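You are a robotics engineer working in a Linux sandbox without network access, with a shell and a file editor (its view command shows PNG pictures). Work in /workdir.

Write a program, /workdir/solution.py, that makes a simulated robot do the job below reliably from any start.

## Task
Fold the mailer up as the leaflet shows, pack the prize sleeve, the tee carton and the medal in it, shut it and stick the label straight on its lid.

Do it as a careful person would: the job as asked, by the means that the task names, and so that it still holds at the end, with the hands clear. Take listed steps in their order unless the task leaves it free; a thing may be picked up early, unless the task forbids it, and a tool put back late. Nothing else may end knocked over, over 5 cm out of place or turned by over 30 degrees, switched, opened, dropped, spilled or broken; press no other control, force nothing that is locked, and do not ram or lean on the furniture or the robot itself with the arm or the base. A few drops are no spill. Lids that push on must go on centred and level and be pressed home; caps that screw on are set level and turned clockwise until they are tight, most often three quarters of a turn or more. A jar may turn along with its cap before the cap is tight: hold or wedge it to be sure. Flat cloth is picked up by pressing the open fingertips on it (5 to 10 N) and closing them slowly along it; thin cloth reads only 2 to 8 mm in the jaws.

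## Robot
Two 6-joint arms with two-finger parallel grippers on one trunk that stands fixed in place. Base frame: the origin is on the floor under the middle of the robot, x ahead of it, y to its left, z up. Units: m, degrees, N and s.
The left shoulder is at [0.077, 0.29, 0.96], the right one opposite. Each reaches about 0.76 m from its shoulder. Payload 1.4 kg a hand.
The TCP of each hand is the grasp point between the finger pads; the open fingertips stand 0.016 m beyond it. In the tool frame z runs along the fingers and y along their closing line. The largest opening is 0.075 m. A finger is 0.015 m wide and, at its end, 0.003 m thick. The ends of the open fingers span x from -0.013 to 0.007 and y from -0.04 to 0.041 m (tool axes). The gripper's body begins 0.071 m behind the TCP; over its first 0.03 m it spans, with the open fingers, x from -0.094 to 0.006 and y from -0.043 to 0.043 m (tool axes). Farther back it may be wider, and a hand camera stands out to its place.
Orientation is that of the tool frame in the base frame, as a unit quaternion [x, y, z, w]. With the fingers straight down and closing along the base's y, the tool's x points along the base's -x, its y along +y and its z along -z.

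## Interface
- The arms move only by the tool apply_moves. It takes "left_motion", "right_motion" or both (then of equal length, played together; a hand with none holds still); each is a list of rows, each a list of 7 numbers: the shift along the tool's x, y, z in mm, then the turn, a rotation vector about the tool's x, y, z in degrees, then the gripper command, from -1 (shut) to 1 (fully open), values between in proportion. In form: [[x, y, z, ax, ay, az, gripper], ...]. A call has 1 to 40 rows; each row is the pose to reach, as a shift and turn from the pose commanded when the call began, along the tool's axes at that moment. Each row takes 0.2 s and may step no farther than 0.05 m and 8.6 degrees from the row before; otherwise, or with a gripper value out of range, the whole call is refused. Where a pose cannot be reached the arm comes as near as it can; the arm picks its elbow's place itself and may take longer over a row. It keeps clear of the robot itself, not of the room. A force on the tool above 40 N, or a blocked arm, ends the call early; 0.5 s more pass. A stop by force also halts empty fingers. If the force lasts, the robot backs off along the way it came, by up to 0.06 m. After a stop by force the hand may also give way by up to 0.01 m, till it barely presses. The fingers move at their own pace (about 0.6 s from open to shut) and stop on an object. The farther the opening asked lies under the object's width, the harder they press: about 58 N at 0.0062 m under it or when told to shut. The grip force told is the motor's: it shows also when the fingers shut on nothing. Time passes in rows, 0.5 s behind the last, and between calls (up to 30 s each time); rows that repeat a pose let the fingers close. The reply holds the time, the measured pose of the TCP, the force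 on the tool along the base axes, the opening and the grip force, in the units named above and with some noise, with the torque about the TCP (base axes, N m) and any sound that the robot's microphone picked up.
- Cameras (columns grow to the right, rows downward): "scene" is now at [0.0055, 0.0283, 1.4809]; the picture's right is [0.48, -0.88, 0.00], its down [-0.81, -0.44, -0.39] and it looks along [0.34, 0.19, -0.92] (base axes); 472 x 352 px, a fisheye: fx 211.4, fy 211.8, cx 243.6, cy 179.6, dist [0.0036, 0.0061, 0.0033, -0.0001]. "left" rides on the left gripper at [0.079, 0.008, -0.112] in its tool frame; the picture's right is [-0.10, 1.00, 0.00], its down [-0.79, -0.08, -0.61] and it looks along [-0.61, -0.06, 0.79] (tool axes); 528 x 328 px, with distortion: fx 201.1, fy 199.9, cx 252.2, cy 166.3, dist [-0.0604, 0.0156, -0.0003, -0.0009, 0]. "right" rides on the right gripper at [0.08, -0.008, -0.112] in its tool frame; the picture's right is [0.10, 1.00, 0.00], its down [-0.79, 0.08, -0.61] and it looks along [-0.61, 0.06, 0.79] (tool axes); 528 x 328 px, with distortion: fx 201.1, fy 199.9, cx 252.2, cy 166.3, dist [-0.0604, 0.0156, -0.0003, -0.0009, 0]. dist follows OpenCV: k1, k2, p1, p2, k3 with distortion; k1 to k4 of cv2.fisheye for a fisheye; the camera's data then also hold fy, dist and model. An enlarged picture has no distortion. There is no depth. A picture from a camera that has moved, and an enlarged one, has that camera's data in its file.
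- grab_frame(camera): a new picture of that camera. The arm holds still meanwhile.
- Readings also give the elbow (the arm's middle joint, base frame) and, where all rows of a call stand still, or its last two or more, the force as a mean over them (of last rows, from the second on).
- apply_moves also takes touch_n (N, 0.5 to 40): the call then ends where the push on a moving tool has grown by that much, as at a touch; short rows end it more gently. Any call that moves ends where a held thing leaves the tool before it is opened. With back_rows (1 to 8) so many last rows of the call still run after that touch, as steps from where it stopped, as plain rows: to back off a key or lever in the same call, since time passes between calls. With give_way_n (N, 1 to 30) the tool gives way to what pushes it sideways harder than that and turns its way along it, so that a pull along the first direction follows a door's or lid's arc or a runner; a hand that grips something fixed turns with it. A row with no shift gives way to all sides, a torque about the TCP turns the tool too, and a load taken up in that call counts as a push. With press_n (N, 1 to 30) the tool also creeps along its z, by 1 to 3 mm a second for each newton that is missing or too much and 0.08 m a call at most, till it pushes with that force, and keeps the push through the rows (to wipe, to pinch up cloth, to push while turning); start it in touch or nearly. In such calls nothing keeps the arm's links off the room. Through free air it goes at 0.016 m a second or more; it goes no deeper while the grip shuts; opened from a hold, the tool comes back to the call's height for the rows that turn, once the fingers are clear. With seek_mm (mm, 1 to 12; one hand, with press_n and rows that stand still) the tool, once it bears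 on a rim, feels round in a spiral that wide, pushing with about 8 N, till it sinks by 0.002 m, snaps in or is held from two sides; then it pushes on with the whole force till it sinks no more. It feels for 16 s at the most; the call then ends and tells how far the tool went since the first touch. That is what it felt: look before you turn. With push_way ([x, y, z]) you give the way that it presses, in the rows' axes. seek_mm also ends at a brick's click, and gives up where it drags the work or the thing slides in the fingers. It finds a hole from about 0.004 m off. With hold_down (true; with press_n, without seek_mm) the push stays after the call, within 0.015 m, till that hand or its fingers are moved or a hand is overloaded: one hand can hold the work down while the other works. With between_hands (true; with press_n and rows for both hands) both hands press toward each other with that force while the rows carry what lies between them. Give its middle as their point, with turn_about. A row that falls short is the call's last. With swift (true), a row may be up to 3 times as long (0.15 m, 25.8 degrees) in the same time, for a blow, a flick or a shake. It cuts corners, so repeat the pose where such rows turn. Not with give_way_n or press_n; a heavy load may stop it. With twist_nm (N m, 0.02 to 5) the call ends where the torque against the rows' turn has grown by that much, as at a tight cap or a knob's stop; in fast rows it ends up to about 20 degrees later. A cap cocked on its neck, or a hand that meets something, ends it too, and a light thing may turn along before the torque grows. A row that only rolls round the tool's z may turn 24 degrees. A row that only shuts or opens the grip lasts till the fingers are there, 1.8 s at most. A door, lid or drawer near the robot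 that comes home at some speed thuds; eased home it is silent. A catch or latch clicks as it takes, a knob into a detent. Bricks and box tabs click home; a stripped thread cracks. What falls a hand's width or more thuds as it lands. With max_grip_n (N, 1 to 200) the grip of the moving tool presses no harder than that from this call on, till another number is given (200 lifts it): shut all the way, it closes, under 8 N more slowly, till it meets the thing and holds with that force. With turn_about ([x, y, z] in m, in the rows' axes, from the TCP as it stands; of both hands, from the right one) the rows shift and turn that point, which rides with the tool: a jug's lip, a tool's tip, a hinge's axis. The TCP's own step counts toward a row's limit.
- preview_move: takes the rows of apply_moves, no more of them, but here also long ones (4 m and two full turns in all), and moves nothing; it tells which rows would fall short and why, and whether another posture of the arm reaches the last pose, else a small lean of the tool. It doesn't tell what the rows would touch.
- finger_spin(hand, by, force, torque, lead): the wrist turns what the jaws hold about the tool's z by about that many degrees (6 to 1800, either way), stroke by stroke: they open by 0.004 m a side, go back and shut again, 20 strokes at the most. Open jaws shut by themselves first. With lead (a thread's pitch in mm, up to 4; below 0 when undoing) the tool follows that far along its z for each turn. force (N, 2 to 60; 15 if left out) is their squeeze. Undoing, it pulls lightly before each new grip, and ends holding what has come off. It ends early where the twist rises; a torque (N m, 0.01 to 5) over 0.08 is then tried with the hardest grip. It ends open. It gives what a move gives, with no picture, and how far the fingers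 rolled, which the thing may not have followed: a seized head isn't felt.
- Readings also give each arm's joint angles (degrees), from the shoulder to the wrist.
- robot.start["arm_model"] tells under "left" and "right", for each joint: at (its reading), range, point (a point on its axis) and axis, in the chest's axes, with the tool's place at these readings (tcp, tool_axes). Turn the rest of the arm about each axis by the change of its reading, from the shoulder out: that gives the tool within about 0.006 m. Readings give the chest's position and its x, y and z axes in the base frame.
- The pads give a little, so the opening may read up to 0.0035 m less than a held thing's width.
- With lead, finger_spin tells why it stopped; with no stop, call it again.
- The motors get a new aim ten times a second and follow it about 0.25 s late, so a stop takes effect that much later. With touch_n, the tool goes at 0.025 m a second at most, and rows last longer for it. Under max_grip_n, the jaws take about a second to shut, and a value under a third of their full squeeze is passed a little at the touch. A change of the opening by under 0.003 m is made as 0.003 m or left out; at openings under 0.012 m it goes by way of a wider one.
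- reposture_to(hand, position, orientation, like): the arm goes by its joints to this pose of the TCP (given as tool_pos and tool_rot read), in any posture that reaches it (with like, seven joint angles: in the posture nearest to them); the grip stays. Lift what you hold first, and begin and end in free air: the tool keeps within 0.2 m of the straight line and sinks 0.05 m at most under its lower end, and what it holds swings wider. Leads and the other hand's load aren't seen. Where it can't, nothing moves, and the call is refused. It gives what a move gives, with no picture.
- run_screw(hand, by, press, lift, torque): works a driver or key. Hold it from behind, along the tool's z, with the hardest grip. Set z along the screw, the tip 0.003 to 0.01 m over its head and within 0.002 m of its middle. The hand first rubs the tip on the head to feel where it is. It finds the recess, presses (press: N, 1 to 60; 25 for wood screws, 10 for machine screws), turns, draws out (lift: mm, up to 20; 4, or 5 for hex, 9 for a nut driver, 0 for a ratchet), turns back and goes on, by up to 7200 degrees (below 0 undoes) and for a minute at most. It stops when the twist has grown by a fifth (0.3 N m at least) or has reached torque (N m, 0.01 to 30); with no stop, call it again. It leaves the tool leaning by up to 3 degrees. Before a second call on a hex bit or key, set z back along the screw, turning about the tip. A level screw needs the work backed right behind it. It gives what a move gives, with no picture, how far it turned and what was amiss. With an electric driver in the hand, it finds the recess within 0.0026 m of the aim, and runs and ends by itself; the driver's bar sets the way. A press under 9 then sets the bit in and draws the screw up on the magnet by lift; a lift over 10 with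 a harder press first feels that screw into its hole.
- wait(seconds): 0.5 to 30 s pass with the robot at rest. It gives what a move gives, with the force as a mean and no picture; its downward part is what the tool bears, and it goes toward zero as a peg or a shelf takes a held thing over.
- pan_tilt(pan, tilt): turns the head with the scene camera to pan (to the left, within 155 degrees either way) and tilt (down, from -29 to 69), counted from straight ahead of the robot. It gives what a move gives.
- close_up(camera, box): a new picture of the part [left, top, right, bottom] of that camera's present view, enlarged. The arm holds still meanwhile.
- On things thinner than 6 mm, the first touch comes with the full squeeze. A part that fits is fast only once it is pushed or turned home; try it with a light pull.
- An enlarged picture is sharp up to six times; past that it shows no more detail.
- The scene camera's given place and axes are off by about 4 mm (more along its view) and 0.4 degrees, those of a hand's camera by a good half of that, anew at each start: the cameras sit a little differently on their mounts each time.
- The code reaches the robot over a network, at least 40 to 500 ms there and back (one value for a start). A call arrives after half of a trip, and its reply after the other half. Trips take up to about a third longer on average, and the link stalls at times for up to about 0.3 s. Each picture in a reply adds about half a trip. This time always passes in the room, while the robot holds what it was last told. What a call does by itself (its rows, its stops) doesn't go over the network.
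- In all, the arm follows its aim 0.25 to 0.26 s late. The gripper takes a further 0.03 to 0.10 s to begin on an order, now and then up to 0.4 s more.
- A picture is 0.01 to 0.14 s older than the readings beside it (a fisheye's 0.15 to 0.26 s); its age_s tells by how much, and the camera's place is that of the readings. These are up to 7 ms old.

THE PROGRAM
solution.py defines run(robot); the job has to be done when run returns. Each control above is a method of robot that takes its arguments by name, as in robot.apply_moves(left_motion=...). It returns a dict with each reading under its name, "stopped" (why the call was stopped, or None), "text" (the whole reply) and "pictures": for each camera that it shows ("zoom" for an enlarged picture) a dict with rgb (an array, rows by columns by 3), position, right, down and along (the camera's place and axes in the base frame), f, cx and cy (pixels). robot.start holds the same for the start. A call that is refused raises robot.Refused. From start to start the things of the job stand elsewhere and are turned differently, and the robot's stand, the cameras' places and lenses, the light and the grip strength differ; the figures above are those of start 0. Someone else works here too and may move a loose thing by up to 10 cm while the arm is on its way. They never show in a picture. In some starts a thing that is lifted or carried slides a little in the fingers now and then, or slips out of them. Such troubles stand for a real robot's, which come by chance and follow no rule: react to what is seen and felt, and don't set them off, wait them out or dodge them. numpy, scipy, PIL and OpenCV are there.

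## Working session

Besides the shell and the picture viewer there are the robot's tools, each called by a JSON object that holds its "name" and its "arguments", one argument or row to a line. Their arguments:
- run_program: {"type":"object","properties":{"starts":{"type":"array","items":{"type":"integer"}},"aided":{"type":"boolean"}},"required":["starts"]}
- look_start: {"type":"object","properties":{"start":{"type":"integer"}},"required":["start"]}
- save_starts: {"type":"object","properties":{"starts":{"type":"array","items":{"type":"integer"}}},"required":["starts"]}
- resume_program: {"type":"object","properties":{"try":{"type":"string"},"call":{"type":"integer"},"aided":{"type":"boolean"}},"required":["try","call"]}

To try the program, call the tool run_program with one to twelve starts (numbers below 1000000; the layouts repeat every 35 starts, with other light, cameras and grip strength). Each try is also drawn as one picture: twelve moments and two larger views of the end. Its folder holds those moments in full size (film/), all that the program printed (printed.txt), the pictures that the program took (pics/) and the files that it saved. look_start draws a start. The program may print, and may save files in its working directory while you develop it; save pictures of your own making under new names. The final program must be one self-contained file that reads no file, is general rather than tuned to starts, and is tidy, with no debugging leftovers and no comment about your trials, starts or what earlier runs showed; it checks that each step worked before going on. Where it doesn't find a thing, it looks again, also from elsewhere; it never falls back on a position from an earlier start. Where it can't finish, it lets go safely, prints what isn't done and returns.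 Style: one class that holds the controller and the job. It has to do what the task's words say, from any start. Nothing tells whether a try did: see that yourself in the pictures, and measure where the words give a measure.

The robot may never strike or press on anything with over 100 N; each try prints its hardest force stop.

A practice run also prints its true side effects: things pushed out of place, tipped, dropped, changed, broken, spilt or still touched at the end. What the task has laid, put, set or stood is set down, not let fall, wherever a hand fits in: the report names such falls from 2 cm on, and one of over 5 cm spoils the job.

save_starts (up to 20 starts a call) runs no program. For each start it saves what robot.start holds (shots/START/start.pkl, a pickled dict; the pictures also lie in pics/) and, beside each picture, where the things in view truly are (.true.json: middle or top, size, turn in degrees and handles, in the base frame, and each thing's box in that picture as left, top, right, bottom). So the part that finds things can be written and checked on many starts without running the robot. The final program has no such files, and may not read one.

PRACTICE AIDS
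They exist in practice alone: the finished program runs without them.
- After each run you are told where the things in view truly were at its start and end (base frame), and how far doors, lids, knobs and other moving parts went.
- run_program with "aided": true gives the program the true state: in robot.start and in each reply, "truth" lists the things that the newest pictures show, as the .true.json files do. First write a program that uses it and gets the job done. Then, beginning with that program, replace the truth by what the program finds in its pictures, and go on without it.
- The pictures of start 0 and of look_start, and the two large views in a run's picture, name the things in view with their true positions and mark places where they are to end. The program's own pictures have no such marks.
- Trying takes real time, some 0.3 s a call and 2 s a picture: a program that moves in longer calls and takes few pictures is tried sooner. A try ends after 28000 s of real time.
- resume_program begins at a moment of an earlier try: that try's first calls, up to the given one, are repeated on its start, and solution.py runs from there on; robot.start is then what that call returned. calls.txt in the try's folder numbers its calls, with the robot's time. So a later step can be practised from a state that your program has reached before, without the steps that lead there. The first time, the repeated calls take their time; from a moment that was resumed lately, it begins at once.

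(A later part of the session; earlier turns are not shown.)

```bash
cd /workdir; cat src/d_control.py src/g_plan.py
```

```text
class MailerJob:
    """The arms' controller and the job. A step that goes wrong raises RuntimeError and is tried again."""

    FRICTION = np.array([0.15, 0.25, 0.3, 0.22, 0.22, 0.2])  # degrees by which each joint trails its command
    AMPLE = 9.0  # ease beyond this is of no further use
    LEVER = np.array([1, 1, 2.5])  # mm that a unit of a place's x, y and yaw counts for

    def __init__(self, robot):
        self.robot, self.reply = robot, robot.start
        self.errors = {hand: ERROR_MEAN.copy() for hand in HANDS}
        self.sent = {hand: self.read(hand) for hand in HANDS}
        self.joints = {hand: inverse(hand, *self.sent[hand]) for hand in HANDS}
        self.aim = {hand: (*self.actual(hand), self.width(hand), np.array(TIP), np.zeros(3)) for hand in HANDS}
        self.heading = {hand: np.zeros(6) for hand in HANDS}
        self.scene, self.scene_error = None, np.zeros(6)
        self.box, self.things, self.stations, self.packed = None, {}, {}, []
        self.folds = {crease(panel, hand): 0.0 for panel in list(PANELS)[1:] for hand in HANDS}
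        self.edge, self.leaflet = None, None

    # ------------------------------------------------------------ readings

    def call(self, control, **arguments):
        reply = getattr(self.robot, control)(**arguments)
        if 'left_tool_pos' in reply:
            self.reply = reply
        return reply

    def read(self, hand):
        tool = Rotation.from_quat(self.reply[f'{hand}_tool_rot']).as_matrix()
        return np.array(self.reply[f'{hand}_tool_pos']) * 1000 - TABLE, tool

    def width(self, hand):
        return self.reply[f'{hand}_width'] * 1000

    def error(self, hand, q, count=ARM_ERRORS):
        return error_basis(hand, q)[:, :count] @ self.errors[hand][:count]

    def actual(self, hand):
        tcp, tool = self.read(hand)
        error = self.error(hand, inverse(hand, tcp, tool))
        return tcp + error[:3], matrix_of(error[3:]) @ tool

    def where(self, hand, tip=TIP, place=None):
        """Where a point of the tool is, in the frame that the hand's poses are given in."""
        tcp, tool = self.actual(hand)
        point = tcp + tool @ np.multiply(tip, (1, SIDE[hand], 1))
        return to_local(self.box if place is None else place, point) * (SIDE[hand], 1, 1)

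    def spheres(self, hand, q=None, load=()):
        """Balls that make up the hand, its load and its arm."""
        tcp, tool, pivots, _ = forward(hand, inverse(hand, *self.actual(hand)) if q is None else q)
        centres, radii = hand_spheres(self.width(hand))
        arm = through(pivots[1:5], 50)
        girth = np.where(np.minimum(norm(arm - pivots[2]), norm(arm - pivots[4]) + 60) < 110, 65, 50)
        return np.vstack([[*centres, *load] @ tool.T + tcp, arm]), np.r_[radii, [0] * len(load), girth]

    def robot_spheres(self):
        centres, radii = (np.concatenate(part) for part in zip(*map(self.spheres, HANDS)))
        return centres, radii + np.minimum(0.15 * radii + 4, 8)

    # ------------------------------------------------------------ motion

    def joints_for(self, hand, tcp, tool, tip, force):
        """Joint command that truly puts the tool at a pose and has its soft joints push with a force."""
        q = nearest_joints(hand, tcp, tool, tip)
        for _ in range(2):
            error = self.error(hand, q)
            q = nearest_joints(hand, tcp - error[:3], matrix_of(-error[3:]) @ tool, tip)
        tcp, tool, pivots, axes = forward(hand, q)
        q += np.cross(axes, tcp + tool @ tip - pivots) @ force / STIFFNESS
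        return nearest_joints(hand, *forward(hand, q)[:2], tip)

    def rows_for(self, aims, step, swing):
        """Joint commands and openings that take each hand straight through its aims, all hands in step."""
        rows = {hand: [] for hand in aims}
        for goals in zip(*aims.values()):
            legs = {hand: (self.aim[hand], goal) for hand, goal in zip(aims, goals)}
            count = max(max(norm(b[0] - a[0]) / step, norm(vector_of(a[1].T @ b[1])) / swing, norm(b[4] - a[4]) / 6)
                        for a, b in legs.values())
            for hand, (a, b) in legs.items():
                for share in np.linspace(0, 1, int(count) + 2)[1:]:
                    tcp, _, width, tip, force = (p + (q - p) * share for p, q in zip(a, b))
                    tool = a[1] @ matrix_of(vector_of(a[1].T @ b[1]) * share)
                    rows[hand].append((self.joints_for(hand, tcp, tool, tip, force), width))
                self.aim[hand] = b
        return rows

    def motion(self, hand, rows):
        """Tool poses to send for these rows, with a lead for the joints' friction."""
        poses = []
        for q, width in rows:
            self.heading[hand] = np.clip(self.heading[hand] + (q - self.joints[hand]) * 5, -1, 1)
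            self.joints[hand] = q
            poses.append((*forward(hand, q + self.FRICTION * self.heading[hand])[:2], width))
        return poses

    def send(self, rows, hold=0, **options):
        """Play rows in as many calls as they need. A stop drops both hands' commands, so both are sent anew."""
        queue, cuts = {hand: self.motion(hand, part + part[-1:] * hold) for hand, part in rows.items()}, 0
        while any(queue.values()):
            origin, motions, taken = dict(self.sent), {hand: [] for hand in queue}, []
            for index, poses in enumerate(zip(*queue.values())):
                legs = {hand: (*self.sent[hand], tcp - self.sent[hand][0], vector_of(self.sent[hand][1].T @ tool), width)
                        for hand, (tcp, tool, width) in zip(queue, poses)}
                count = 1 + int(max(max(norm(leg[2]) / 49, norm(leg[3]) / 8.5) for leg in legs.values()))
                if len(taken) + count > 40:
                    break
                taken += [index] * count
                for hand, (tcp, tool, shift, swing, width) in legs.items():
                    for share in np.linspace(0, 1, count + 1)[1:]:
                        self.sent[hand] = tcp + shift * share, tool @ matrix_of(swing * share)
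                        motions[hand].append(np.r_[(self.sent[hand][0] - origin[hand][0]) @ origin[hand][1],
                                                   vector_of(origin[hand][1].T @ self.sent[hand][1]),
                                                   np.clip(width / 37.5 - 1, -1, 1)].tolist())
            reply = self.call('apply_moves', **{f'{hand}_motion': motions[hand] for hand in queue}, **options)
            row = re.search(r'(?:stopped in|as the arm can:) row (\d+)', reply['text'])
            if row or reply['stopped']:
                cuts += 1
                self.sent.update({hand: self.read(hand) for hand in (HANDS if reply['stopped'] else queue)})
                short = max(map(float, re.findall(r'would meet[^;]*; short by ([\d.]+) m', reply['text'])), default=0)
                if cuts > 4 or short > 0.02 or (reply['stopped'] and 'left the tool' not in reply['text']):
                    raise RuntimeError(f'a move was cut short ({reply["stopped"] or "out of reach"})')
                length = max(map(len, queue.values()))
                for hand in set(HANDS) - set(queue):
                    queue[hand] = self.motion(hand, [(self.joints[hand], self.aim[hand][2])]) * length
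            done = taken[min(int(row[1]), len(taken)) - 1 if row else -1] + 1
            queue = {hand: poses[done - bool(reply['stopped']):] for hand, poses in queue.items()}

    def move(self, hand, *poses, place=None, step=30, swing=8, **options):
        """Take a hand through poses in straight lines."""
        place = self.box if place is None else place
        self.send(self.rows_for({hand: [placed(hand, pose, place) for pose in poses]}, step, swing), **options)

    def route(self, hand, goal, load):
        """A way through joint space to the goal that keeps hand and load off everything on the table."""
        start, others = inverse(hand, *self.aim[hand][:2]), self.spheres(OTHER[hand])
        card = cKDTree(outline_points(mailer_solids(self.box, self.folds))) if self.box is not None else None

        def cost(keys):
            path = through([start, *keys, goal], 4)
            tcp, tool = (np.array(part) for part in zip(*(forward(hand, q)[:2] for q in path)))
            centres, radii = (np.concatenate(part) for part in zip(*(self.spheres(hand, q, load) for q in path)))
            gaps = [centres[:, 2], self.room(centres, self.things), (norm(centres[:, None] - others[0]) - 1.35 * others[1]).min(1)]
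            gaps += [card.query(centres)[0] - 4] if card else []
            crowding = np.maximum(18 + radii - np.min(gaps, 0), 0) ** 2
            return len(path) + crowding.sum() / 10 + np.maximum(-reach_margin(hand, tcp, tool), 0).sum() * 10

        options = [[]]
        if cost([]) > np.max(abs(goal - start)) / 4 + 8:
            ends, random = [forward(hand, q)[:2] for q in (start, goal)], np.random.default_rng(0)
            for _ in range(40):
                detour = random.uniform((-90, -40, 0), (30, 160, 140)) * (1, -SIDE[hand], 1)
                options.append([inverse(hand, tcp + detour * random.uniform(0.1, 1, 3), tool) for tcp, tool in ends])
        return through([start, *min(options, key=cost), goal], 12)

    def travel(self, hand, pose, place=None, load=()):
        """Take a hand to a pose through free air; load holds points of what it carries, in tool axes."""
        aim = placed(hand, pose, self.box if place is None else place)
        if norm(aim[0] - self.aim[hand][0]) + norm(vector_of(aim[1].T @ self.aim[hand][1])) + abs(aim[2] - self.aim[hand][2]) < 1:
            return
        path = self.route(hand, inverse(hand, *aim[:2]), load)
        self.send(self.rows_for({hand: [(*forward(hand, q)[:2], *aim[2:]) for q in path]}, 48, 8.3), hold=1,
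                  max_grip_n=GENTLE if len(load) else FIRM)
        if norm(self.read(hand)[0] - self.sent[hand][0]) > 8:  # the robot's idea of the command has parted from ours
            self.sent[hand] = self.read(hand)
            self.move(hand, pose, place=place, hold=1)

    def park(self, *hands):
        for hand in hands:
            self.travel(hand, PARKED, ROBOT)

    def wait(self, seconds):
        self.call('wait', seconds=seconds)

    # ------------------------------------------------------------ pictures

    def camera(self, source, picture):
        """A picture with its camera's place corrected."""
        if source == 'scene':
            pivot, error = picture['position'] * 1000 - TABLE, self.scene_error
        else:
            pivot, error = self.read(source)[0], self.error(source, inverse(source, *self.read(source)), None)
        rot = matrix_of(error[3:])
        position = pivot + error[:3] + rot @ (picture['position'] * 1000 - TABLE - pivot)
        axes = {axis: rot @ picture[axis] for axis in ('right', 'down', 'along')}
        return dict(picture, position=(position + TABLE) / 1000, **axes)

    def view(self, source, points, margin, pitch=1.0):
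        """A new top view around these points, from the scene camera (enlarged) or a hand's camera."""
        picture = self.scene if source == 'scene' else self.call('grab_frame', camera=source)['pictures'][source]
        camera = self.camera(source, picture)
        flat = shadow(camera['position'] * 1000 - TABLE, points)
        flat = np.clip(flat, np.min(points, 0)[:2] - 150, np.max(points, 0)[:2] + 150)
        low, high = flat.min(0) - margin, flat.max(0) + margin
        if source == 'scene':
            pixels = project(camera, [(x, y, 0) for x in np.linspace(low[0], high[0], 3) for y in (low[1], high[1])])
            box = np.clip([pixels.min(0), pixels.max(0) + 1], 0, picture['rgb'].shape[1::-1]).astype(int)
            camera = self.camera(source, self.call('close_up', camera=source, box=box.ravel().tolist())['pictures']['zoom'])
        view = top_view(camera, (low + high) / 2, np.max(high - low) / 2, pitch, self.robot_spheres())
        return self.on_table(view) if source == 'scene' else view

    def on_table(self, view):
        """A scene view less the leaflet and the floor."""
        if self.leaflet:
            steps = np.arange(len(view.seen)) * view.pitch
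            grid = np.stack(np.meshgrid(view.corner[0] + steps, view.corner[1] + steps), -1)
            view.seen[(sample(*self.leaflet, grid) < 4) | (grid[..., 0] < self.edge - 4)] = 0
        return view

    # ------------------------------------------------------------ planning

    def room(self, points, things):
        """Distance from each point to the leaflet or the nearest of these things."""
        gaps = [sample(*self.leaflet, np.clip(points, -600, 1100)) if self.leaflet else np.full(points.shape[:-1], np.inf)]
        return np.min(gaps + [cuboid_distance(place, SIZES[name], points) for name, place in things.items() if name in SIZES], 0)

    def fixtures(self):
        return {'block': self.things['block']}

    def ease(self, hand, poses, places, things):
        """How easily the hand takes all the poses at each place; below zero it cannot, or would touch something."""
        places = np.reshape(places, (-1, 3))
        ease = np.full(len(places), self.AMPLE)
        for pose in poses:
            live, (centres, radii) = ease > -self.AMPLE, hand_spheres(pose.width)
            tcp, tool, _, tip, _ = placed(hand, pose, places[live])
            gap = (self.room(tcp[:, None] + centres @ tool.swapaxes(1, 2), things) - radii).min(1)
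            if pose.at[2] < 5:  # fingers that bear on the table need it under them
                gap = np.minimum(gap, (tcp + tool @ TIP)[:, 0] - abs(tool[:, 0, 1]) * pose.width / 2 - self.edge - 4)
            ease[live] = np.min([ease[live], reach_margin(hand, tcp, tool), gap / 2], 0)
        return ease

    def box_ease(self, folds, places):
        """The like for the mailer, which must stay off the fixtures and on the table."""
        places = np.reshape(places, (-1, 1, 3))
        points = to_world(places, outline_points(mailer_solids((0, 0, 0), folds), 35))
        gaps = [self.room(points, self.fixtures()).min(1), points[..., 0].min(1) - max(self.edge - 80, STAND[0]),
                places[:, 0, 0] - self.edge - 65]
        return np.minimum(np.min(gaps, 0) / 2, self.AMPLE)

    def hold_ease(self, station, places, things):
        """The ease of each way to hold the mailer at each place, with regard to the working arm too."""
        (hand, work), = STATIONS[station].work.items()
        places, holder = np.reshape(places, (-1, 3)), OTHER[hand]
        worker = np.array([arm_points(hand, *placed(hand, pose, places)[:2]) for pose in work])

        def spare(pose):
            apart = norm(worker[:, :, None] - arm_points(holder, *placed(holder, pose, places)[:2])[:, :, None])
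            return (apart - ARM_GUARD - ARM_GUARD[:, None]).min((0, 2, 3)) / 3

        return np.array([np.min([self.ease(holder, poses, places, things), *map(spare, poses)], 0)
                         for poses in STATIONS[station].holds])

    def best_hold(self, station, place, things):
        return STATIONS[station].holds[self.hold_ease(station, place, things).argmax()]

    def fitness(self, station, places):
        """How well each place suits a station, in terms of ease."""
        (folds, work, holds), places = STATIONS[station], np.reshape(places, (-1, 3))
        tests = [partial(self.box_ease, folds)] + [partial(self.ease, *part, things=self.fixtures()) for part in work.items()]
        tests += [lambda at: self.hold_ease(station, at, self.fixtures()).max(0)] * bool(holds)
        lack = np.zeros(len(places))
        for test in tests:
            live = lack < max(1.5 * self.AMPLE, lack.min() + 1)
            lack[live] = np.hypot(lack[live], self.AMPLE - test(places[live]))
        return self.AMPLE - lack

    def apart(self, a, b):
        return norm(wrap(np.subtract(a, b), np.array([1e4, 1e4, 360])) * self.LEVER)

    def way(self, start, goal, folds):
        """Places that lead the mailer from one place to another, turning either way and round what is between."""
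        def cost(places):
            return len(places) + np.sum((self.AMPLE - self.box_ease(folds, places)) ** 2) / 4

        def path(swing, detour):
            keys = np.linspace(start, (*goal[:2], start[2] + swing), 5)[[0, 1, 3, 4]] + np.outer([0, 1, 1, 0], detour)
            return np.array([start, *through(keys * self.LEVER, 12) / self.LEVER])

        swing = wrap(goal[2] - start[2])
        swings = [swing, swing - np.copysign(360, swing)][:1 + (abs(swing) > 90)]
        return min((path(swing, (x, y, 0)) for swing in swings for x in (0, -25, 25, 50) for y in (0, 40, -40, 80, 130)), key=cost)

    def plan(self):
        """Choose where the mailer stands for each part of the work, so that it is slid little."""
        grid = np.array(list(product(range(300, 541, 15), range(-120, 301, 20), range(-138, 1, 6))), float)
        trails, costs = [[self.box]], 0
        for station in STATIONS:
            fitness = self.fitness(station, grid)
            good = np.argsort(self.apart(grid, (410, 60, -70)) / 1000 - fitness)[:800]
            far = self.apart(grid[good, None], [trail[-1] for trail in trails])
            total = costs + far / 100 + (far > 0) - fitness[good, None]
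            trails, costs = [trails[i] + [place] for i, place in zip(total.argmin(1), grid[good])], total.min(1)
        self.stations = dict(zip(STATIONS, trails[costs.argmin()][1:]))

    def used_space(self, first):
        """Balls that hold the mailer and the hands from a station on, as far as they come near the table."""
        place, folds, points, balls = self.box, self.folds, [], []
        for station, goal in list(self.stations.items())[list(STATIONS).index(first):]:
            points.extend(to_world(self.way(place, goal, folds)[:, None], outline_points(mailer_solids((0, 0, 0), folds), 30)))
            place, (folds, work, holds) = goal, STATIONS[station]
            for hand in HANDS if holds else work:
                for pose in work.get(hand) or self.best_hold(station, place, self.fixtures()):
                    (tcp, tool), (centres, radii) = placed(hand, pose, place)[:2], hand_spheres(pose.width)
                    balls.append(np.c_[tcp + centres @ tool.T, radii])
        balls = np.vstack(balls + [np.insert(np.vstack(points), 3, 5, axis=1)])
        return balls[balls[:, 2] - balls[:, 3] < 70]
```

```bash
cd /workdir; cat src/h_hands.py src/i_steps.py
```

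```text
    # ------------------------------------------------------------ taking and letting go

    def check_place(self):
        view = self.view('scene', outline_points(mailer_solids(self.box, self.folds)), 45, 2)
        astray = (colour_map(view, 'mailer') - render(view, mailer_solids(self.box, self.folds), 1)) * view.seen
        if cv2.erode(np.uint8(astray > 0.5), disc(view, 6)).sum() > 40:
            raise RuntimeError('the mailer was moved')

    def approach(self, hand, pose):
        """Bring a hand near the mailer, and see that the mailer has stayed where it was meanwhile."""
        self.travel(hand, pose)
        self.check_place()

    def clamp(self, hand, pose, thickness=CARD, newtons=FIRM, place=None):
        """Shut the jaws at a pose, on something of that thickness."""
        self.move(hand, pose, place=place, step=8, hold=2 if newtons > 50 else 5, max_grip_n=newtons)
        self.check_grip(hand, thickness)

    def check_grip(self, hand, thickness=CARD):
        if abs(self.width(hand) - thickness) > 1.7 + thickness / 15:
            raise RuntimeError(f'the {hand} hand holds {self.width(hand):.1f} mm instead of {thickness} mm')

    def take(self, hand, pose, opening=36, back=32, rise=45, **grip):
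        ready = shifted(pose, back=back, width=opening)
        self.approach(hand, shifted(ready, rise * Z))
        self.move(hand, ready, shifted(pose, width=opening), step=20, hold=1)
        self.clamp(hand, pose, **grip)

    def draw_off(self, hand, opening=24, back=32, rise=50):
        """Stop pushing, open the jaws where they are and draw them back."""
        tcp, tool, width, tip, _ = self.aim[hand]
        opening, off = max(opening, width), tcp - back * tool[:, 2]
        keys = [(tcp, width), (tcp, opening), (tcp, opening), (off + 0.35 * rise * Z, opening), (off + rise * Z, opening)]
        self.send(self.rows_for({hand: [(at, tool, jaws, tip, np.zeros(3)) for at, jaws in keys]}, 25, 8))

    def release(self, hand, *way):
        self.draw_off(hand, *way)
        self.park(hand)

    def let_go(self):
        """Free both hands from whatever they are at, first the one that is not holding the work."""
        for hand in sorted(HANDS, key=lambda hand: norm(self.aim[hand][4])) * 3:
            if norm(self.actual(hand)[0] - placed(hand, PARKED, ROBOT)[0]) > 20:
                self.aim[hand] = (*self.actual(hand), self.width(hand), self.aim[hand][3], np.zeros(3))
                with suppress(RuntimeError, self.robot.Refused):
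                    self.release(hand, min(self.width(hand) + 20, 75))

    def hold_flat(self, hand, station):
        """Bring the blank to a station and hold it down by this hand's side panel."""
        self.stage(station)
        pose, = self.best_hold(station, self.box, self.things)
        self.approach(hand, shifted(pose, 70 * Z))
        self.move(hand, shifted(pose, 10 * Z), shifted(pose, 5 * Z), pose, shifted(pose, force=down(3)), shifted(pose, force=down(12)))

    # ------------------------------------------------------------ moving the mailer and the prizes

    def push(self, places):
        """Slide the flat blank through these places under the fingertips of both hands."""
        middles, swings = to_world(places, 15 * Y), places[:, 2] - (places[0, 2] + places[-1, 2]) / 2
        frames, aims = np.c_[middles[:, :2], swings - 90], {}
        for hand in HANDS:
            options = [Pose(100 * X, facing(camera, ahead, 15), 0) for camera in (-50, -90) for ahead in (10, -5, 25)]
            pose = max(options, key=lambda pose: self.ease(hand, [pose], frames, self.things).min())
            self.travel(hand, shifted(pose, 70 * Z), frames[0])
            path = [placed(hand, pose, frame) for frame in frames]
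            steps = np.diff([aim[0] for aim in path], axis=0)
            pushes = [(*aim[:4], down(5) + 3 * step / (norm(step) + 1)) for aim, step in zip(path[1:], steps)]
            landing = [shifted(pose, height * Z) for height in (70, 40, 15, 8, 3, 0)] + [shifted(pose, force=down(5))] * 2
            aims[hand] = [placed(hand, pose, frames[0]) for pose in landing] + pushes + pushes[-1:] \
                + [placed(hand, pose, frames[-1]) for pose in landing[::-1]]
        self.check_place()
        self.send(self.rows_for(aims, 31, 8))
        self.park(*HANDS)

    def carry(self, hand, poses, station):
        """Slide the mailer to a station by a panel in the jaws, while the hand goes through the poses."""
        places = self.way(self.box, self.stations[station], self.folds)
        count = max(len(places), len(poses))
        aims = [placed(hand, poses[(i + 1) * (len(poses) - 1) // count], places[(i + 1) * (len(places) - 1) // count]) for i in range(count)]
        self.send(self.rows_for({hand: aims}, 14, 5), hold=2)
        self.box = self.stations[station].copy()
        self.check_grip(hand)

    def at_station(self, station):
        here, there = self.fitness(station, [self.box, self.stations[station]])
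        far = self.apart(self.box, self.stations[station])
        return far < 12 or (far < 45 and here > there - 3.5)

    def stage(self, station):
        """Bring the mailer to a station, with the prizes out of the way."""
        self.clear_way(station)
        for _ in range(7):
            if self.at_station(station):
                return
            places = self.way(self.box, self.stations[station], self.folds)
            if self.folds['front'] < 45:
                strokes = int(np.ptp(places[:, 2]) // 62) + 1
                self.push(places[:len(places) // strokes + 1])
            else:
                hand = max(HANDS, key=lambda hand: self.ease(hand, [HOLD_FRONT], places, self.things).min())
                self.take(hand, HOLD_FRONT, 40)
                self.carry(hand, [HOLD_FRONT], station)
                self.release(hand, 30)
            self.box = self.box if self.folds['front'] >= 45 else places[min(len(places) // strokes, len(places) - 1)]
            self.watch()
        raise RuntimeError('the mailer could not be slid into place')

    def prize_grip(self, name, place, leans, things):
        """The easiest way to take a prize at a place: its ease, the hand, the lean and the prize's frame."""
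        frames = np.add(place, np.outer(range(0, 360, 90 if name == 'medal' else 180), Z))
        things, ways = {other: at for other, at in things.items() if other != name}, []
        for hand, lean in product(HANDS, leans):
            pose = shifted(on_prize(name, lean), width=SIZES[name][0] + 24)
            ease = self.ease(hand, [pose, shifted(pose, 25 * Z, 52)], frames, things)
            ways.append((ease.max() - abs(lean - 30) / 30 - SIDE[hand] * place[1] / 1000, hand, lean, frames[ease.argmax()]))
        return max(ways, key=lambda way: way[0])

    def pick(self, name, hand, lean, frame):
        """Lift a prize a little, or out of the box; gives its outline in tool axes."""
        pose = on_prize(name, lean)
        ready = shifted(pose, width=SIZES[name][0] + 24)
        self.travel(hand, shifted(ready, 25 * Z, 52), frame)
        seen = self.measure(name, frame, hand)
        if seen is not None and norm(seen[:2] - frame[:2]) < 14:
            frame = np.r_[(frame[:2] + seen[:2]) / 2, frame[2]]
        elif seen is not None or missing(self.view(hand, [frame * (1, 1, 0)], 90), name, frame):
            raise RuntimeError(f'the {name} was moved')
        self.move(hand, shifted(ready, 30 * Z), ready, place=frame, step=15, hold=1)
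        self.clamp(hand, pose, SIZES[name][0] - 1, GENTLE, frame)
        seen = self.measure(name, frame, hand)
        if seen is not None and norm(seen[:2] - frame[:2]) > 9:
            raise RuntimeError(f'the {name} is gripped off its middle')
        self.move(hand, shifted(pose, (25 if norm(frame[:2] - self.box[:2]) > 110 else 76) * Z), place=frame)
        del self.things[name]
        tcp, tool = placed(hand, pose, frame)[:2]
        return (outline_points(thing_solids(name, frame), 30) * (1, 1, 0) - tcp) @ tool

    def set_down(self, name, hand, poses, place, slack):
        """Take a prize through the poses, set it down at the last one and let go."""
        self.move(hand, *poses[:-1], shifted(poses[-1], 4 * Z), place=place, step=10, hold=1)
        self.check_grip(hand, SIZES[name][0] - 1)
        self.move(hand, shifted(poses[-1], force=down(1.5)), place=place, hold=2)
        self.release(hand, self.width(hand) + slack, 15, 80)

    def shift(self, name, used):
        """Put a prize on a free spot, from which it is easily packed."""
        _, hand, lean, frame = self.prize_grip(name, self.find(name), (30, 15, 45, 0, 58), self.things)
        view = self.overview()
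        bare = distance_transform_edt(colour_map(view, 'table') * view.seen + render(view, thing_solids(name, frame), 1) > 0.5)
        spots = np.array(list(product(range(240, 640, 20), range(-560, 561, 20), (-120, -90, -60))), float)
        spots = spots[sample(view, bare, spots) * view.pitch > 55]
        things = {other: at for other, at in self.things.items() if other != name}
        poses = [shifted(on_prize(name, angle), by, width=75) for angle in (lean, 30) for by in (0, (0, -20, 65))]
        gaps = np.array([np.min(cuboid_distance(spot, SIZES[name], used[:, :3]) - used[:, 3]) for spot in spots])
        gaps = np.minimum(gaps - 10, self.room(spots * (1, 1, 0), things) - 65)
        ease = np.minimum(self.ease(hand, poses, spots, dict(things, **{'open box': self.stations['packing']})), gaps / 2)
        spot = spots[np.argmax(ease - self.apart(spots, frame) / 200)]
        self.travel(hand, shifted(on_prize(name, lean), 25 * Z), spot, self.pick(name, hand, lean, frame))
        self.things[name] = spot
        self.set_down(name, hand, [on_prize(name, lean)], spot, 20)

    def clear_way(self, station):
        """Move those prizes that lie where the work goes on from this station, or that are awkward to pack."""
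        loose = [name for name in PRIZES if name not in self.packed]
        view = self.overview()
        for name in loose:
            if name not in self.things or missing(view, name, self.things[name]):
                self.find(name)
        used = self.used_space(station)
        for name in sorted(loose, key=lambda name: self.things[name][0]):
            place, things = self.things[name], {**self.things, 'open box': self.stations['packing']}
            if np.min(cuboid_distance(place, SIZES[name], used[:, :3]) - used[:, 3]) < (10 if station == 'front' else 0) \
                    or self.prize_grip(name, place, [30], things)[0] < 2:
                self.shift(name, used)

    # ------------------------------------------------------------ folding

    def angles(self, hand, panel):
        return [self.folds[crease(name, hand)] for name in chain(panel)]

    def expect(self, hand, panel, angles):
        self.folds.update(zip([crease(name, hand) for name in chain(panel)], angles))

    def pinch(self, hand, rim):
        """Press one finger on a flat panel, catch its rim with the other, and tilt the hand to bend the rim up."""
        level = pinching(rim)
        middle = level._replace(at=level.at + 37.5 * outward(rim) - Z, tip=TIP)
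        self.approach(hand, shifted(level, 70 * Z))
        self.move(hand, shifted(level, 10 * Z), shifted(level, 5 * Z), middle, shifted(middle, force=down(3)),
                  shifted(middle, force=down(rim.press)), hold=1, max_grip_n=FIRM)
        self.move(hand, shifted(middle, force=down(rim.press), width=67), hold=1)
        self.move(hand, shifted(middle, force=down(rim.press), width=0), max_grip_n=rim.squeeze)
        first = self.width(hand)
        pivot = self.where(hand, finger(rim.pinch.side, first)) * (1, 1, 0)
        for tilt in (4, 15, 30):
            self.move(hand, pinching(rim, tilt, self.width(hand), rim.press)._replace(at=pivot, width=0), swing=2.5)
            if self.width(hand) < first - 8 - 0.3 * tilt:
                break
        self.move(hand, *(pinching(rim, tilt, 75, push)._replace(at=pivot) for push in (12, 12, 0)),
                  pinching(rim, tilt / 2)._replace(at=pivot + 70 * Z))
        self.park(hand)

    def lift(self, hand, rim):
        """Get a panel that lies flat, or nearly, into the jaws; gives its fold angles there."""
        panel = rim.grip.panel
        for count in range(7):
            rot, shift = folded(panel, self.angles(hand, panel))
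            height = (rot @ ((*rim.pinch.point, 0) - 5 * outward(rim)) + shift)[2] - CARD / 2
            if sum(self.angles(hand, panel)) > 30:
                self.take(hand, astride(rim.grip, self.angles(hand, panel)), 30)
                return self.angles(hand, panel)
            if height > max(10 - count, 6):
                path = scooping(rim)
                self.approach(hand, path[0])
                self.move(hand, *path[1:], step=9, hold=1)
                self.clamp(hand, astride(rim.grip, rim.angles))
                return rim.angles
            self.pinch(hand, rim)
            self.watch({crease(panel, hand): (0, 32)})
        raise RuntimeError(f'the {crease(panel, hand)} panel would not lift')

    def bend(self, hand, grip, keys, push, dwell=0):
        self.move(hand, *bending(grip, keys, push), hold=2)
        self.check_grip(hand)
        if dwell:
            self.wait(dwell)

    def fold_front(self, hand='left'):
        self.hold_flat(OTHER[hand], 'front')
        start = self.lift(hand, FRONT_RIM)
        self.release(OTHER[hand], 0, 0, 70)
        self.bend(hand, FRONT_RIM.grip, [np.ravel(start), [150]], 6, 20)
        self.bend(hand, FRONT_RIM.grip, [150, 86], 2)
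        for side in HANDS:
            self.expect(side, 'front ear', (86, -12))  # the side panels bend the ears back on the way
        self.carry(hand, [astride(FRONT_RIM.grip, 86)], 'ear')
        self.release(hand, 30)

    def fold_handle(self, hand='left'):
        """Bend up one back ear, as a handle for the back wall."""
        self.hold_flat(OTHER[hand], 'ear')
        start = np.ravel(self.lift(hand, EAR_RIM))[-1]
        self.bend(hand, EAR_RIM.grip, [start, 112], 3, 6)
        self.bend(hand, EAR_RIM.grip, [112, 65], 1)
        self.expect(hand, 'back ear', (0, 65))
        self.release(hand)
        self.release(OTHER[hand], 0, 0, 70)

    def fold_back(self, hand='left'):
        self.stage('ear' if self.folds['back'] < 40 else 'back')
        start = self.angles(hand, 'back ear')
        self.take(hand, astride(HANDLE, start), 30)
        if start[0] < 40:
            self.bend(hand, HANDLE, [start, (35, 65)], 4)
            self.expect(hand, 'back ear', (35, 65))
            self.carry(hand, bending(HANDLE, [(35, 65), BACK_WALL_KEYS[0]], 1), 'back')
        self.bend(hand, HANDLE, BACK_WALL_KEYS if start[0] < 40 else [start] + BACK_WALL_KEYS[2:], 6, 20)
        self.bend(hand, HANDLE, [BACK_WALL_KEYS[-1], (83, 0)], 2)
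        self.expect(hand, 'back ear', (77, 15))
        self.release(hand)

    def fold_ears(self, hand):
        self.hold_flat(OTHER[hand], f'{hand} ears')
        for grip, wall, most in ((BACK_EAR, 76, 138), (FRONT_EAR, 86, 145)):
            start = np.maximum(self.angles(hand, grip.panel), (wall - 3, 2))
            if start[1] < 70:
                self.take(hand, astride(grip, start))
                self.bend(hand, grip, [start, (wall, 60), (wall, most)], 1, 6)
                self.bend(hand, grip, [(wall, most), (wall, 88)], 0)
                self.folds[crease(grip.panel, hand)] = 82
                self.draw_off(hand, 20, 40, 70)
        self.park(hand)
        self.release(OTHER[hand], 0, 0, 70)

    def fold_side(self, hand):
        """Bend a side up, roll its inner panel over the ears into the box, and press its tab into the floor's slot."""
        holder, station = OTHER[hand], f'{hand} side'
        self.clear_way(station)
        self.take(holder, HOLD_FRONT, 40)
        self.carry(holder, [HOLD_FRONT], station)
        self.move(holder, shifted(HOLD_FRONT, force=down(12)), hold=1)
        self.folds['front'] = 88
        self.watch()
        if self.folds[f'{hand} outer'] < 25:
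            self.bend(hand, SIDE_RIM.grip, [self.lift(hand, SIDE_RIM)] + SIDE_KEYS[1:], 1.5)
            self.expect(hand, 'inner', (34, 2, 15))
            self.release(hand, 40, 55, 20)
        if self.folds['back'] < 86.5 and self.folds[f'{holder} outer'] < 45:
            self.release(holder, 30)
            self.watch()
            start = self.angles(holder, 'back ear')
            self.take(holder, astride(HOLD_BACK, start), 30)
            self.bend(holder, HOLD_BACK, [start, (90, start[1])], 6)
            self.folds['back'] = 90
        self.watch()
        path = raising(*self.angles(hand, 'inner'))
        self.approach(hand, shifted(path[0], (45, 0, 60)))
        self.move(hand, shifted(path[0], (35, 0, 10)), *path, step=20, hold=1)
        self.expect(hand, 'inner', (90, 90, 90))
        self.move(hand, *ROLL_SIDE, step=10, swing=3, hold=2)
        self.move(hand, *PULL_SIDE, hold=2, max_grip_n=45)
        wall = Pose((80, -4, 9), straddling(-1), 0)
        self.clamp(hand, wall, 9, 20)
        self.release(holder, 26, 25, 60)
        self.move(hand, *LATCH_SIDE, hold=3)
        self.move(hand, LATCH_SIDE[-1]._replace(width=30, tip=finger(1, 22), force=down(0)), shifted(wall, 5 * Z, width=60),
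                  shifted(wall, (0, -6, 76), width=60), max_grip_n=FIRM)
        self.park(hand)

    # ------------------------------------------------------------ packing and shutting

    def seated(self, name):
        seat = np.r_[to_world(self.box, SEATS[name])[:2], self.box[2]]
        return not missing(self.view('scene', [seat * (1, 1, 0)], 110), name, seat, SEATS[name][2])

    def pack(self, name):
        self.watch()
        if not self.seated(name):
            self.stage('packing')
            _, hand, lean, frame = self.prize_grip(name, self.find(name), [30], {**self.things, 'open box': self.box})
            path = packing(name, hand)
            self.travel(hand, path[0], load=self.pick(name, hand, lean, frame))
            self.check_grip(hand, SIZES[name][0] - 1)
            self.move(hand, *path[1:-2], step=35, hold=1)
            with suppress(RuntimeError):
                self.watch()
            self.set_down(name, hand, path[-2:], self.box, 7)
            if not self.seated(name):
                raise RuntimeError(f'the {name} is not in its place')
        self.packed.append(name)

    def fold_wing(self, hand):
        self.stage('packing')
        self.take(OTHER[hand], HOLD_SIDE, 26, 30, 30, thickness=9, newtons=20)
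        self.move(OTHER[hand], shifted(HOLD_SIDE, force=down(6)))
        self.approach(hand, shifted(PUSH_WING[0], (60, -30, 30)))
        self.move(hand, shifted(PUSH_WING[0], (45, 0, 15)), *PUSH_WING, hold=1)
        self.move(hand, *SQUEEZE_WING, hold=3, max_grip_n=15)
        self.wait(8)
        self.folds[f'{hand} wing'] = 82
        self.move(hand, *LEAVE_WING, max_grip_n=FIRM)
        self.park(hand)
        self.release(OTHER[hand], 22, 20, 60)

    def fold_flap(self, hand='right'):
        self.stage('packing')
        start = self.angles(hand, 'flap')
        self.take(hand, astride(FLAP_END, start), 44, 65, 0)
        self.bend(hand, FLAP_END, [start, (88, -7, 95)], 3, 5)
        self.bend(hand, FLAP_END, [(88, -7, 95), (88, 0, 55)], 1)
        self.expect(hand, 'flap', (89, 0, 50))
        self.release(hand, 24, 75, 0)

    def shut_lid(self, hand='right'):
        """Tuck the flap in behind the front wall and press the lid home."""
        if self.folds['lid'] < 62:
            path = tucking(self.folds['lid'], self.folds['flap'])
            self.approach(hand, shifted(path[0], (70, -10, 35)))
            self.move(hand, shifted(path[0], (30, 5, 28)), shifted(path[0], (0, 4, 10)), path[0], step=12, hold=1, max_grip_n=20)
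            self.move(hand, *path, hold=2)
            spot = self.where(hand, finger(-1, 32, 7))
            self.move(hand, *along(partial(on_lid, spot), [(42, 32, 5), (10, 40, 4), (0, 64, 4)], 6), hold=2)
        else:
            rot, shift = folded('lid', self.angles(hand, 'lid'))
            spot = rot @ (18, 180, -CARD / 2) + shift
            self.approach(hand, on_lid(spot + 50 * Z, 0, 64, 0))
        self.expect(hand, 'flap', (90, 90, 90))
        for rise in (2, 5, 8, 11, 14):  # the flap springs forward off the prizes, and then the lid can sink
            self.move(hand, on_lid(spot + rise * Z, 0, 64, 1), hold=3)
            self.move(hand, on_lid((*spot[:2], max(spot[2] - 14, 57)), 0, 64, 3), step=5, hold=2)
            if self.where(hand, finger(-1, 64, 7))[2] < max(spot[2] - 7, 70):
                self.move(hand, on_lid((18, spot[1] - 6, 57), -3, 64, 12), step=5, hold=3)
                self.wait(5)
                break
        self.release(hand, 64, 20, 70)

    def label_seat(self):
        return np.r_[to_world(self.box, LABEL_SEAT)[:2], self.box[2]]

    def label_grip(self, label):
        """The hand and its family of poses that best take the label from its block to the lid."""
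        ways = []
        for hand, tilt, across in product(HANDS, (60, 50, 40), (0, 15, -15, 30, -30)):
            poses = [on_label(tilt, across), on_label(tilt, across, -70, 20), on_label(tilt, across, -15, 60)]
            ease = self.ease(hand, poses, label, {'shut box': self.box})[0], self.ease(hand, poses, self.label_seat(), self.things)[0]
            ways.append((min(*ease, 7) + tilt / 10 - abs(across - 5) / 10, hand, partial(on_label, tilt, across)))
        return max(ways, key=lambda way: way[0])[1:]

    def lay_label(self):
        """Peel the label off its block by its free end and lay it on the lid, where the other hand pins it."""
        self.watch()
        if self.measure('label', self.label_seat(), base=LABEL_SEAT[2]) is not None:
            return
        label = self.find_block()
        hand, pose = self.label_grip(label)
        self.travel(hand, shifted(pose(-75, 20), width=30), label)
        self.move(hand, shifted(pose(-55, 3), width=30), shifted(pose(-18, 3), width=30), place=label, step=12, hold=2)
        self.move(hand, pose(), place=label, hold=4, max_grip_n=FIRM)
        self.move(hand, pose(-21, 20), pose(-15, 40), pose(-15, 70), place=label, step=6, hold=1)
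        self.travel(hand, pose(-23, 60), self.label_seat())
        held = self.measure('label', self.label_seat(), base=pose(-23, 60).at[2], slope=93 - pose.args[0])
        if held is None and self.measure('label', label) is not None:
            raise RuntimeError('the label stayed on its block')
        askew = 0 if held is None else wrap(held[2] - self.box[2], 90)
        with suppress(RuntimeError):
            self.watch()
        seat = self.label_seat() - (askew - np.clip(askew, -1, 1)) * Z
        self.move(hand, pose(-16, 50), pose(-16, 27), pose(-21, 13), pose(-23, 2), place=seat, step=5, hold=2)
        presser = shifted(HOLD_LABEL, (SIDE[OTHER[hand]] * LABEL_SEAT[0] + 8) * X)
        self.travel(OTHER[hand], shifted(presser, (45, 0, 45)))
        self.move(OTHER[hand], shifted(presser, 12 * Z), presser, shifted(presser, force=down(7)), step=10, hold=2)
        opened = [shifted(pose(y, z), width=16, tip=finger(1, 16)) for y, z in ((-23, 2), (-23, 2), (-23, 2), (-50, 5), (-85, 20))]
        self.move(hand, *opened, place=seat, step=6)
        self.park(hand)
        self.release(OTHER[hand], 0, 0, 70)

    def press_label(self, hand='right'):
        """Dab the label down all over; wiping would drag the box along."""
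        self.watch({'lid': (40, 100)})
        label = self.measure('label', self.label_seat(), base=LABEL_SEAT[2])
        if label is None or self.folds['lid'] < 80:
            raise RuntimeError('the label is not on the shut lid')
        spots = [Pose((x, y, LABEL_SEAT[2] - 1), facing(-90, 4), 0) for y in range(28, -29, -14) for x in (-20, 0, 20)]
        self.travel(hand, shifted(spots[0], 40 * Z), label)
        self.check_place()
        dabs = [shifted(spot, up * Z, force=down(push)) for spot in spots for up, push in ((7, 0), (3, 0), (0, 5), (0, 5), (0, 5), (7, 0))]
        self.move(hand, *dabs, place=label, step=25)
        self.release(hand, 0, 0, 70)
        if abs(wrap(label[2] - self.box[2], 180)) > 6:
            raise RuntimeError('the label sits askew')

    # ------------------------------------------------------------ the job

    def survey(self):
        self.call('pan_tilt', pan=0, tilt=60)
        self.park(*sorted(HANDS, key=lambda hand: SIDE[hand] * self.read(hand)[0][1]))
        self.leaflet = None
        self.find_table()
        self.watch()
        view = self.view('scene', outline_points(mailer_solids(self.box, {})), 35)
        self.scene_error += self.camera_error(view, view.eye, [4, 4, 6, 0.4, 0.4, 0.4])[0]
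        for name in PRIZES:
            self.find(name)
        self.find_block()
        self.plan()

    def fold(self, action, goals, doubts):
        """Do a folding action unless the goals' folds have their least angles, and look at what came of it."""
        def short():
            return [name for name, least in goals.items() if self.folds[name] < least]

        if short():
            try:
                action()
            finally:
                self.let_go()
                self.watch(doubts)
        if short():
            raise RuntimeError(f'the {" and ".join(short())} fold did not stay')

    def steps(self):
        def fold(action, least, *names, doubts=None):
            return partial(self.fold, action, dict.fromkeys(names, least), {**dict.fromkeys(names, (-15, 105)), **(doubts or {})})

        steps = {'finding the things': self.survey}
        steps.update({f'calibrating the {hand} arm': partial(self.calibrate, hand) for hand in HANDS})
        steps['folding the front wall'] = fold(self.fold_front, 72, 'front')
        steps['bending a back ear'] = fold(self.fold_handle, 45, 'left back ear')
        steps['folding the back wall'] = fold(self.fold_back, 68, 'back', doubts={'left back ear': (-20, 80)})
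        for hand in HANDS:
            steps[f'folding the {hand} ears'] = fold(partial(self.fold_ears, hand), 66, f'{hand} back ear', f'{hand} front ear',
                                                     doubts={f'{hand} wing': (-10, 70)})
        for hand in HANDS:
            steps[f'folding the {hand} side wall'] = fold(partial(self.fold_side, hand), 72, *(f'{hand} {name}' for name in chain('inner')))
        steps.update({f'packing the {name}': partial(self.pack, name) for name in PRIZES})
        steps.update({f'folding the {hand} wing': fold(partial(self.fold_wing, hand), 72, f'{hand} wing') for hand in HANDS})
        steps['folding the flap'] = fold(self.fold_flap, 38, 'flap')
        steps['shutting the lid'] = fold(self.shut_lid, 80, 'lid', doubts={'flap': (30, 120)})
        steps['laying the label on'] = self.lay_label
        steps['pressing the label down'] = self.press_label
        return steps

    def attempt(self, step):
        """Do a step, again if it goes wrong; gives what went wrong at last, or None."""
        for _ in range(4):
            try:
                self.let_go()
                return step()
            except (RuntimeError, self.robot.Refused) as error:
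                trouble = error
        self.let_go()
        return trouble

    def run(self):
        steps = self.steps()
        for index, name in enumerate(steps):
            trouble = self.attempt(steps[name])
            if trouble:
                print(f'Gave up {name}: {trouble}. Not done: {", ".join(list(steps)[index:])}.')
                return
        print('The mailer is folded, packed, shut and labelled.')


def run(robot):
    MailerJob(robot).run()
```

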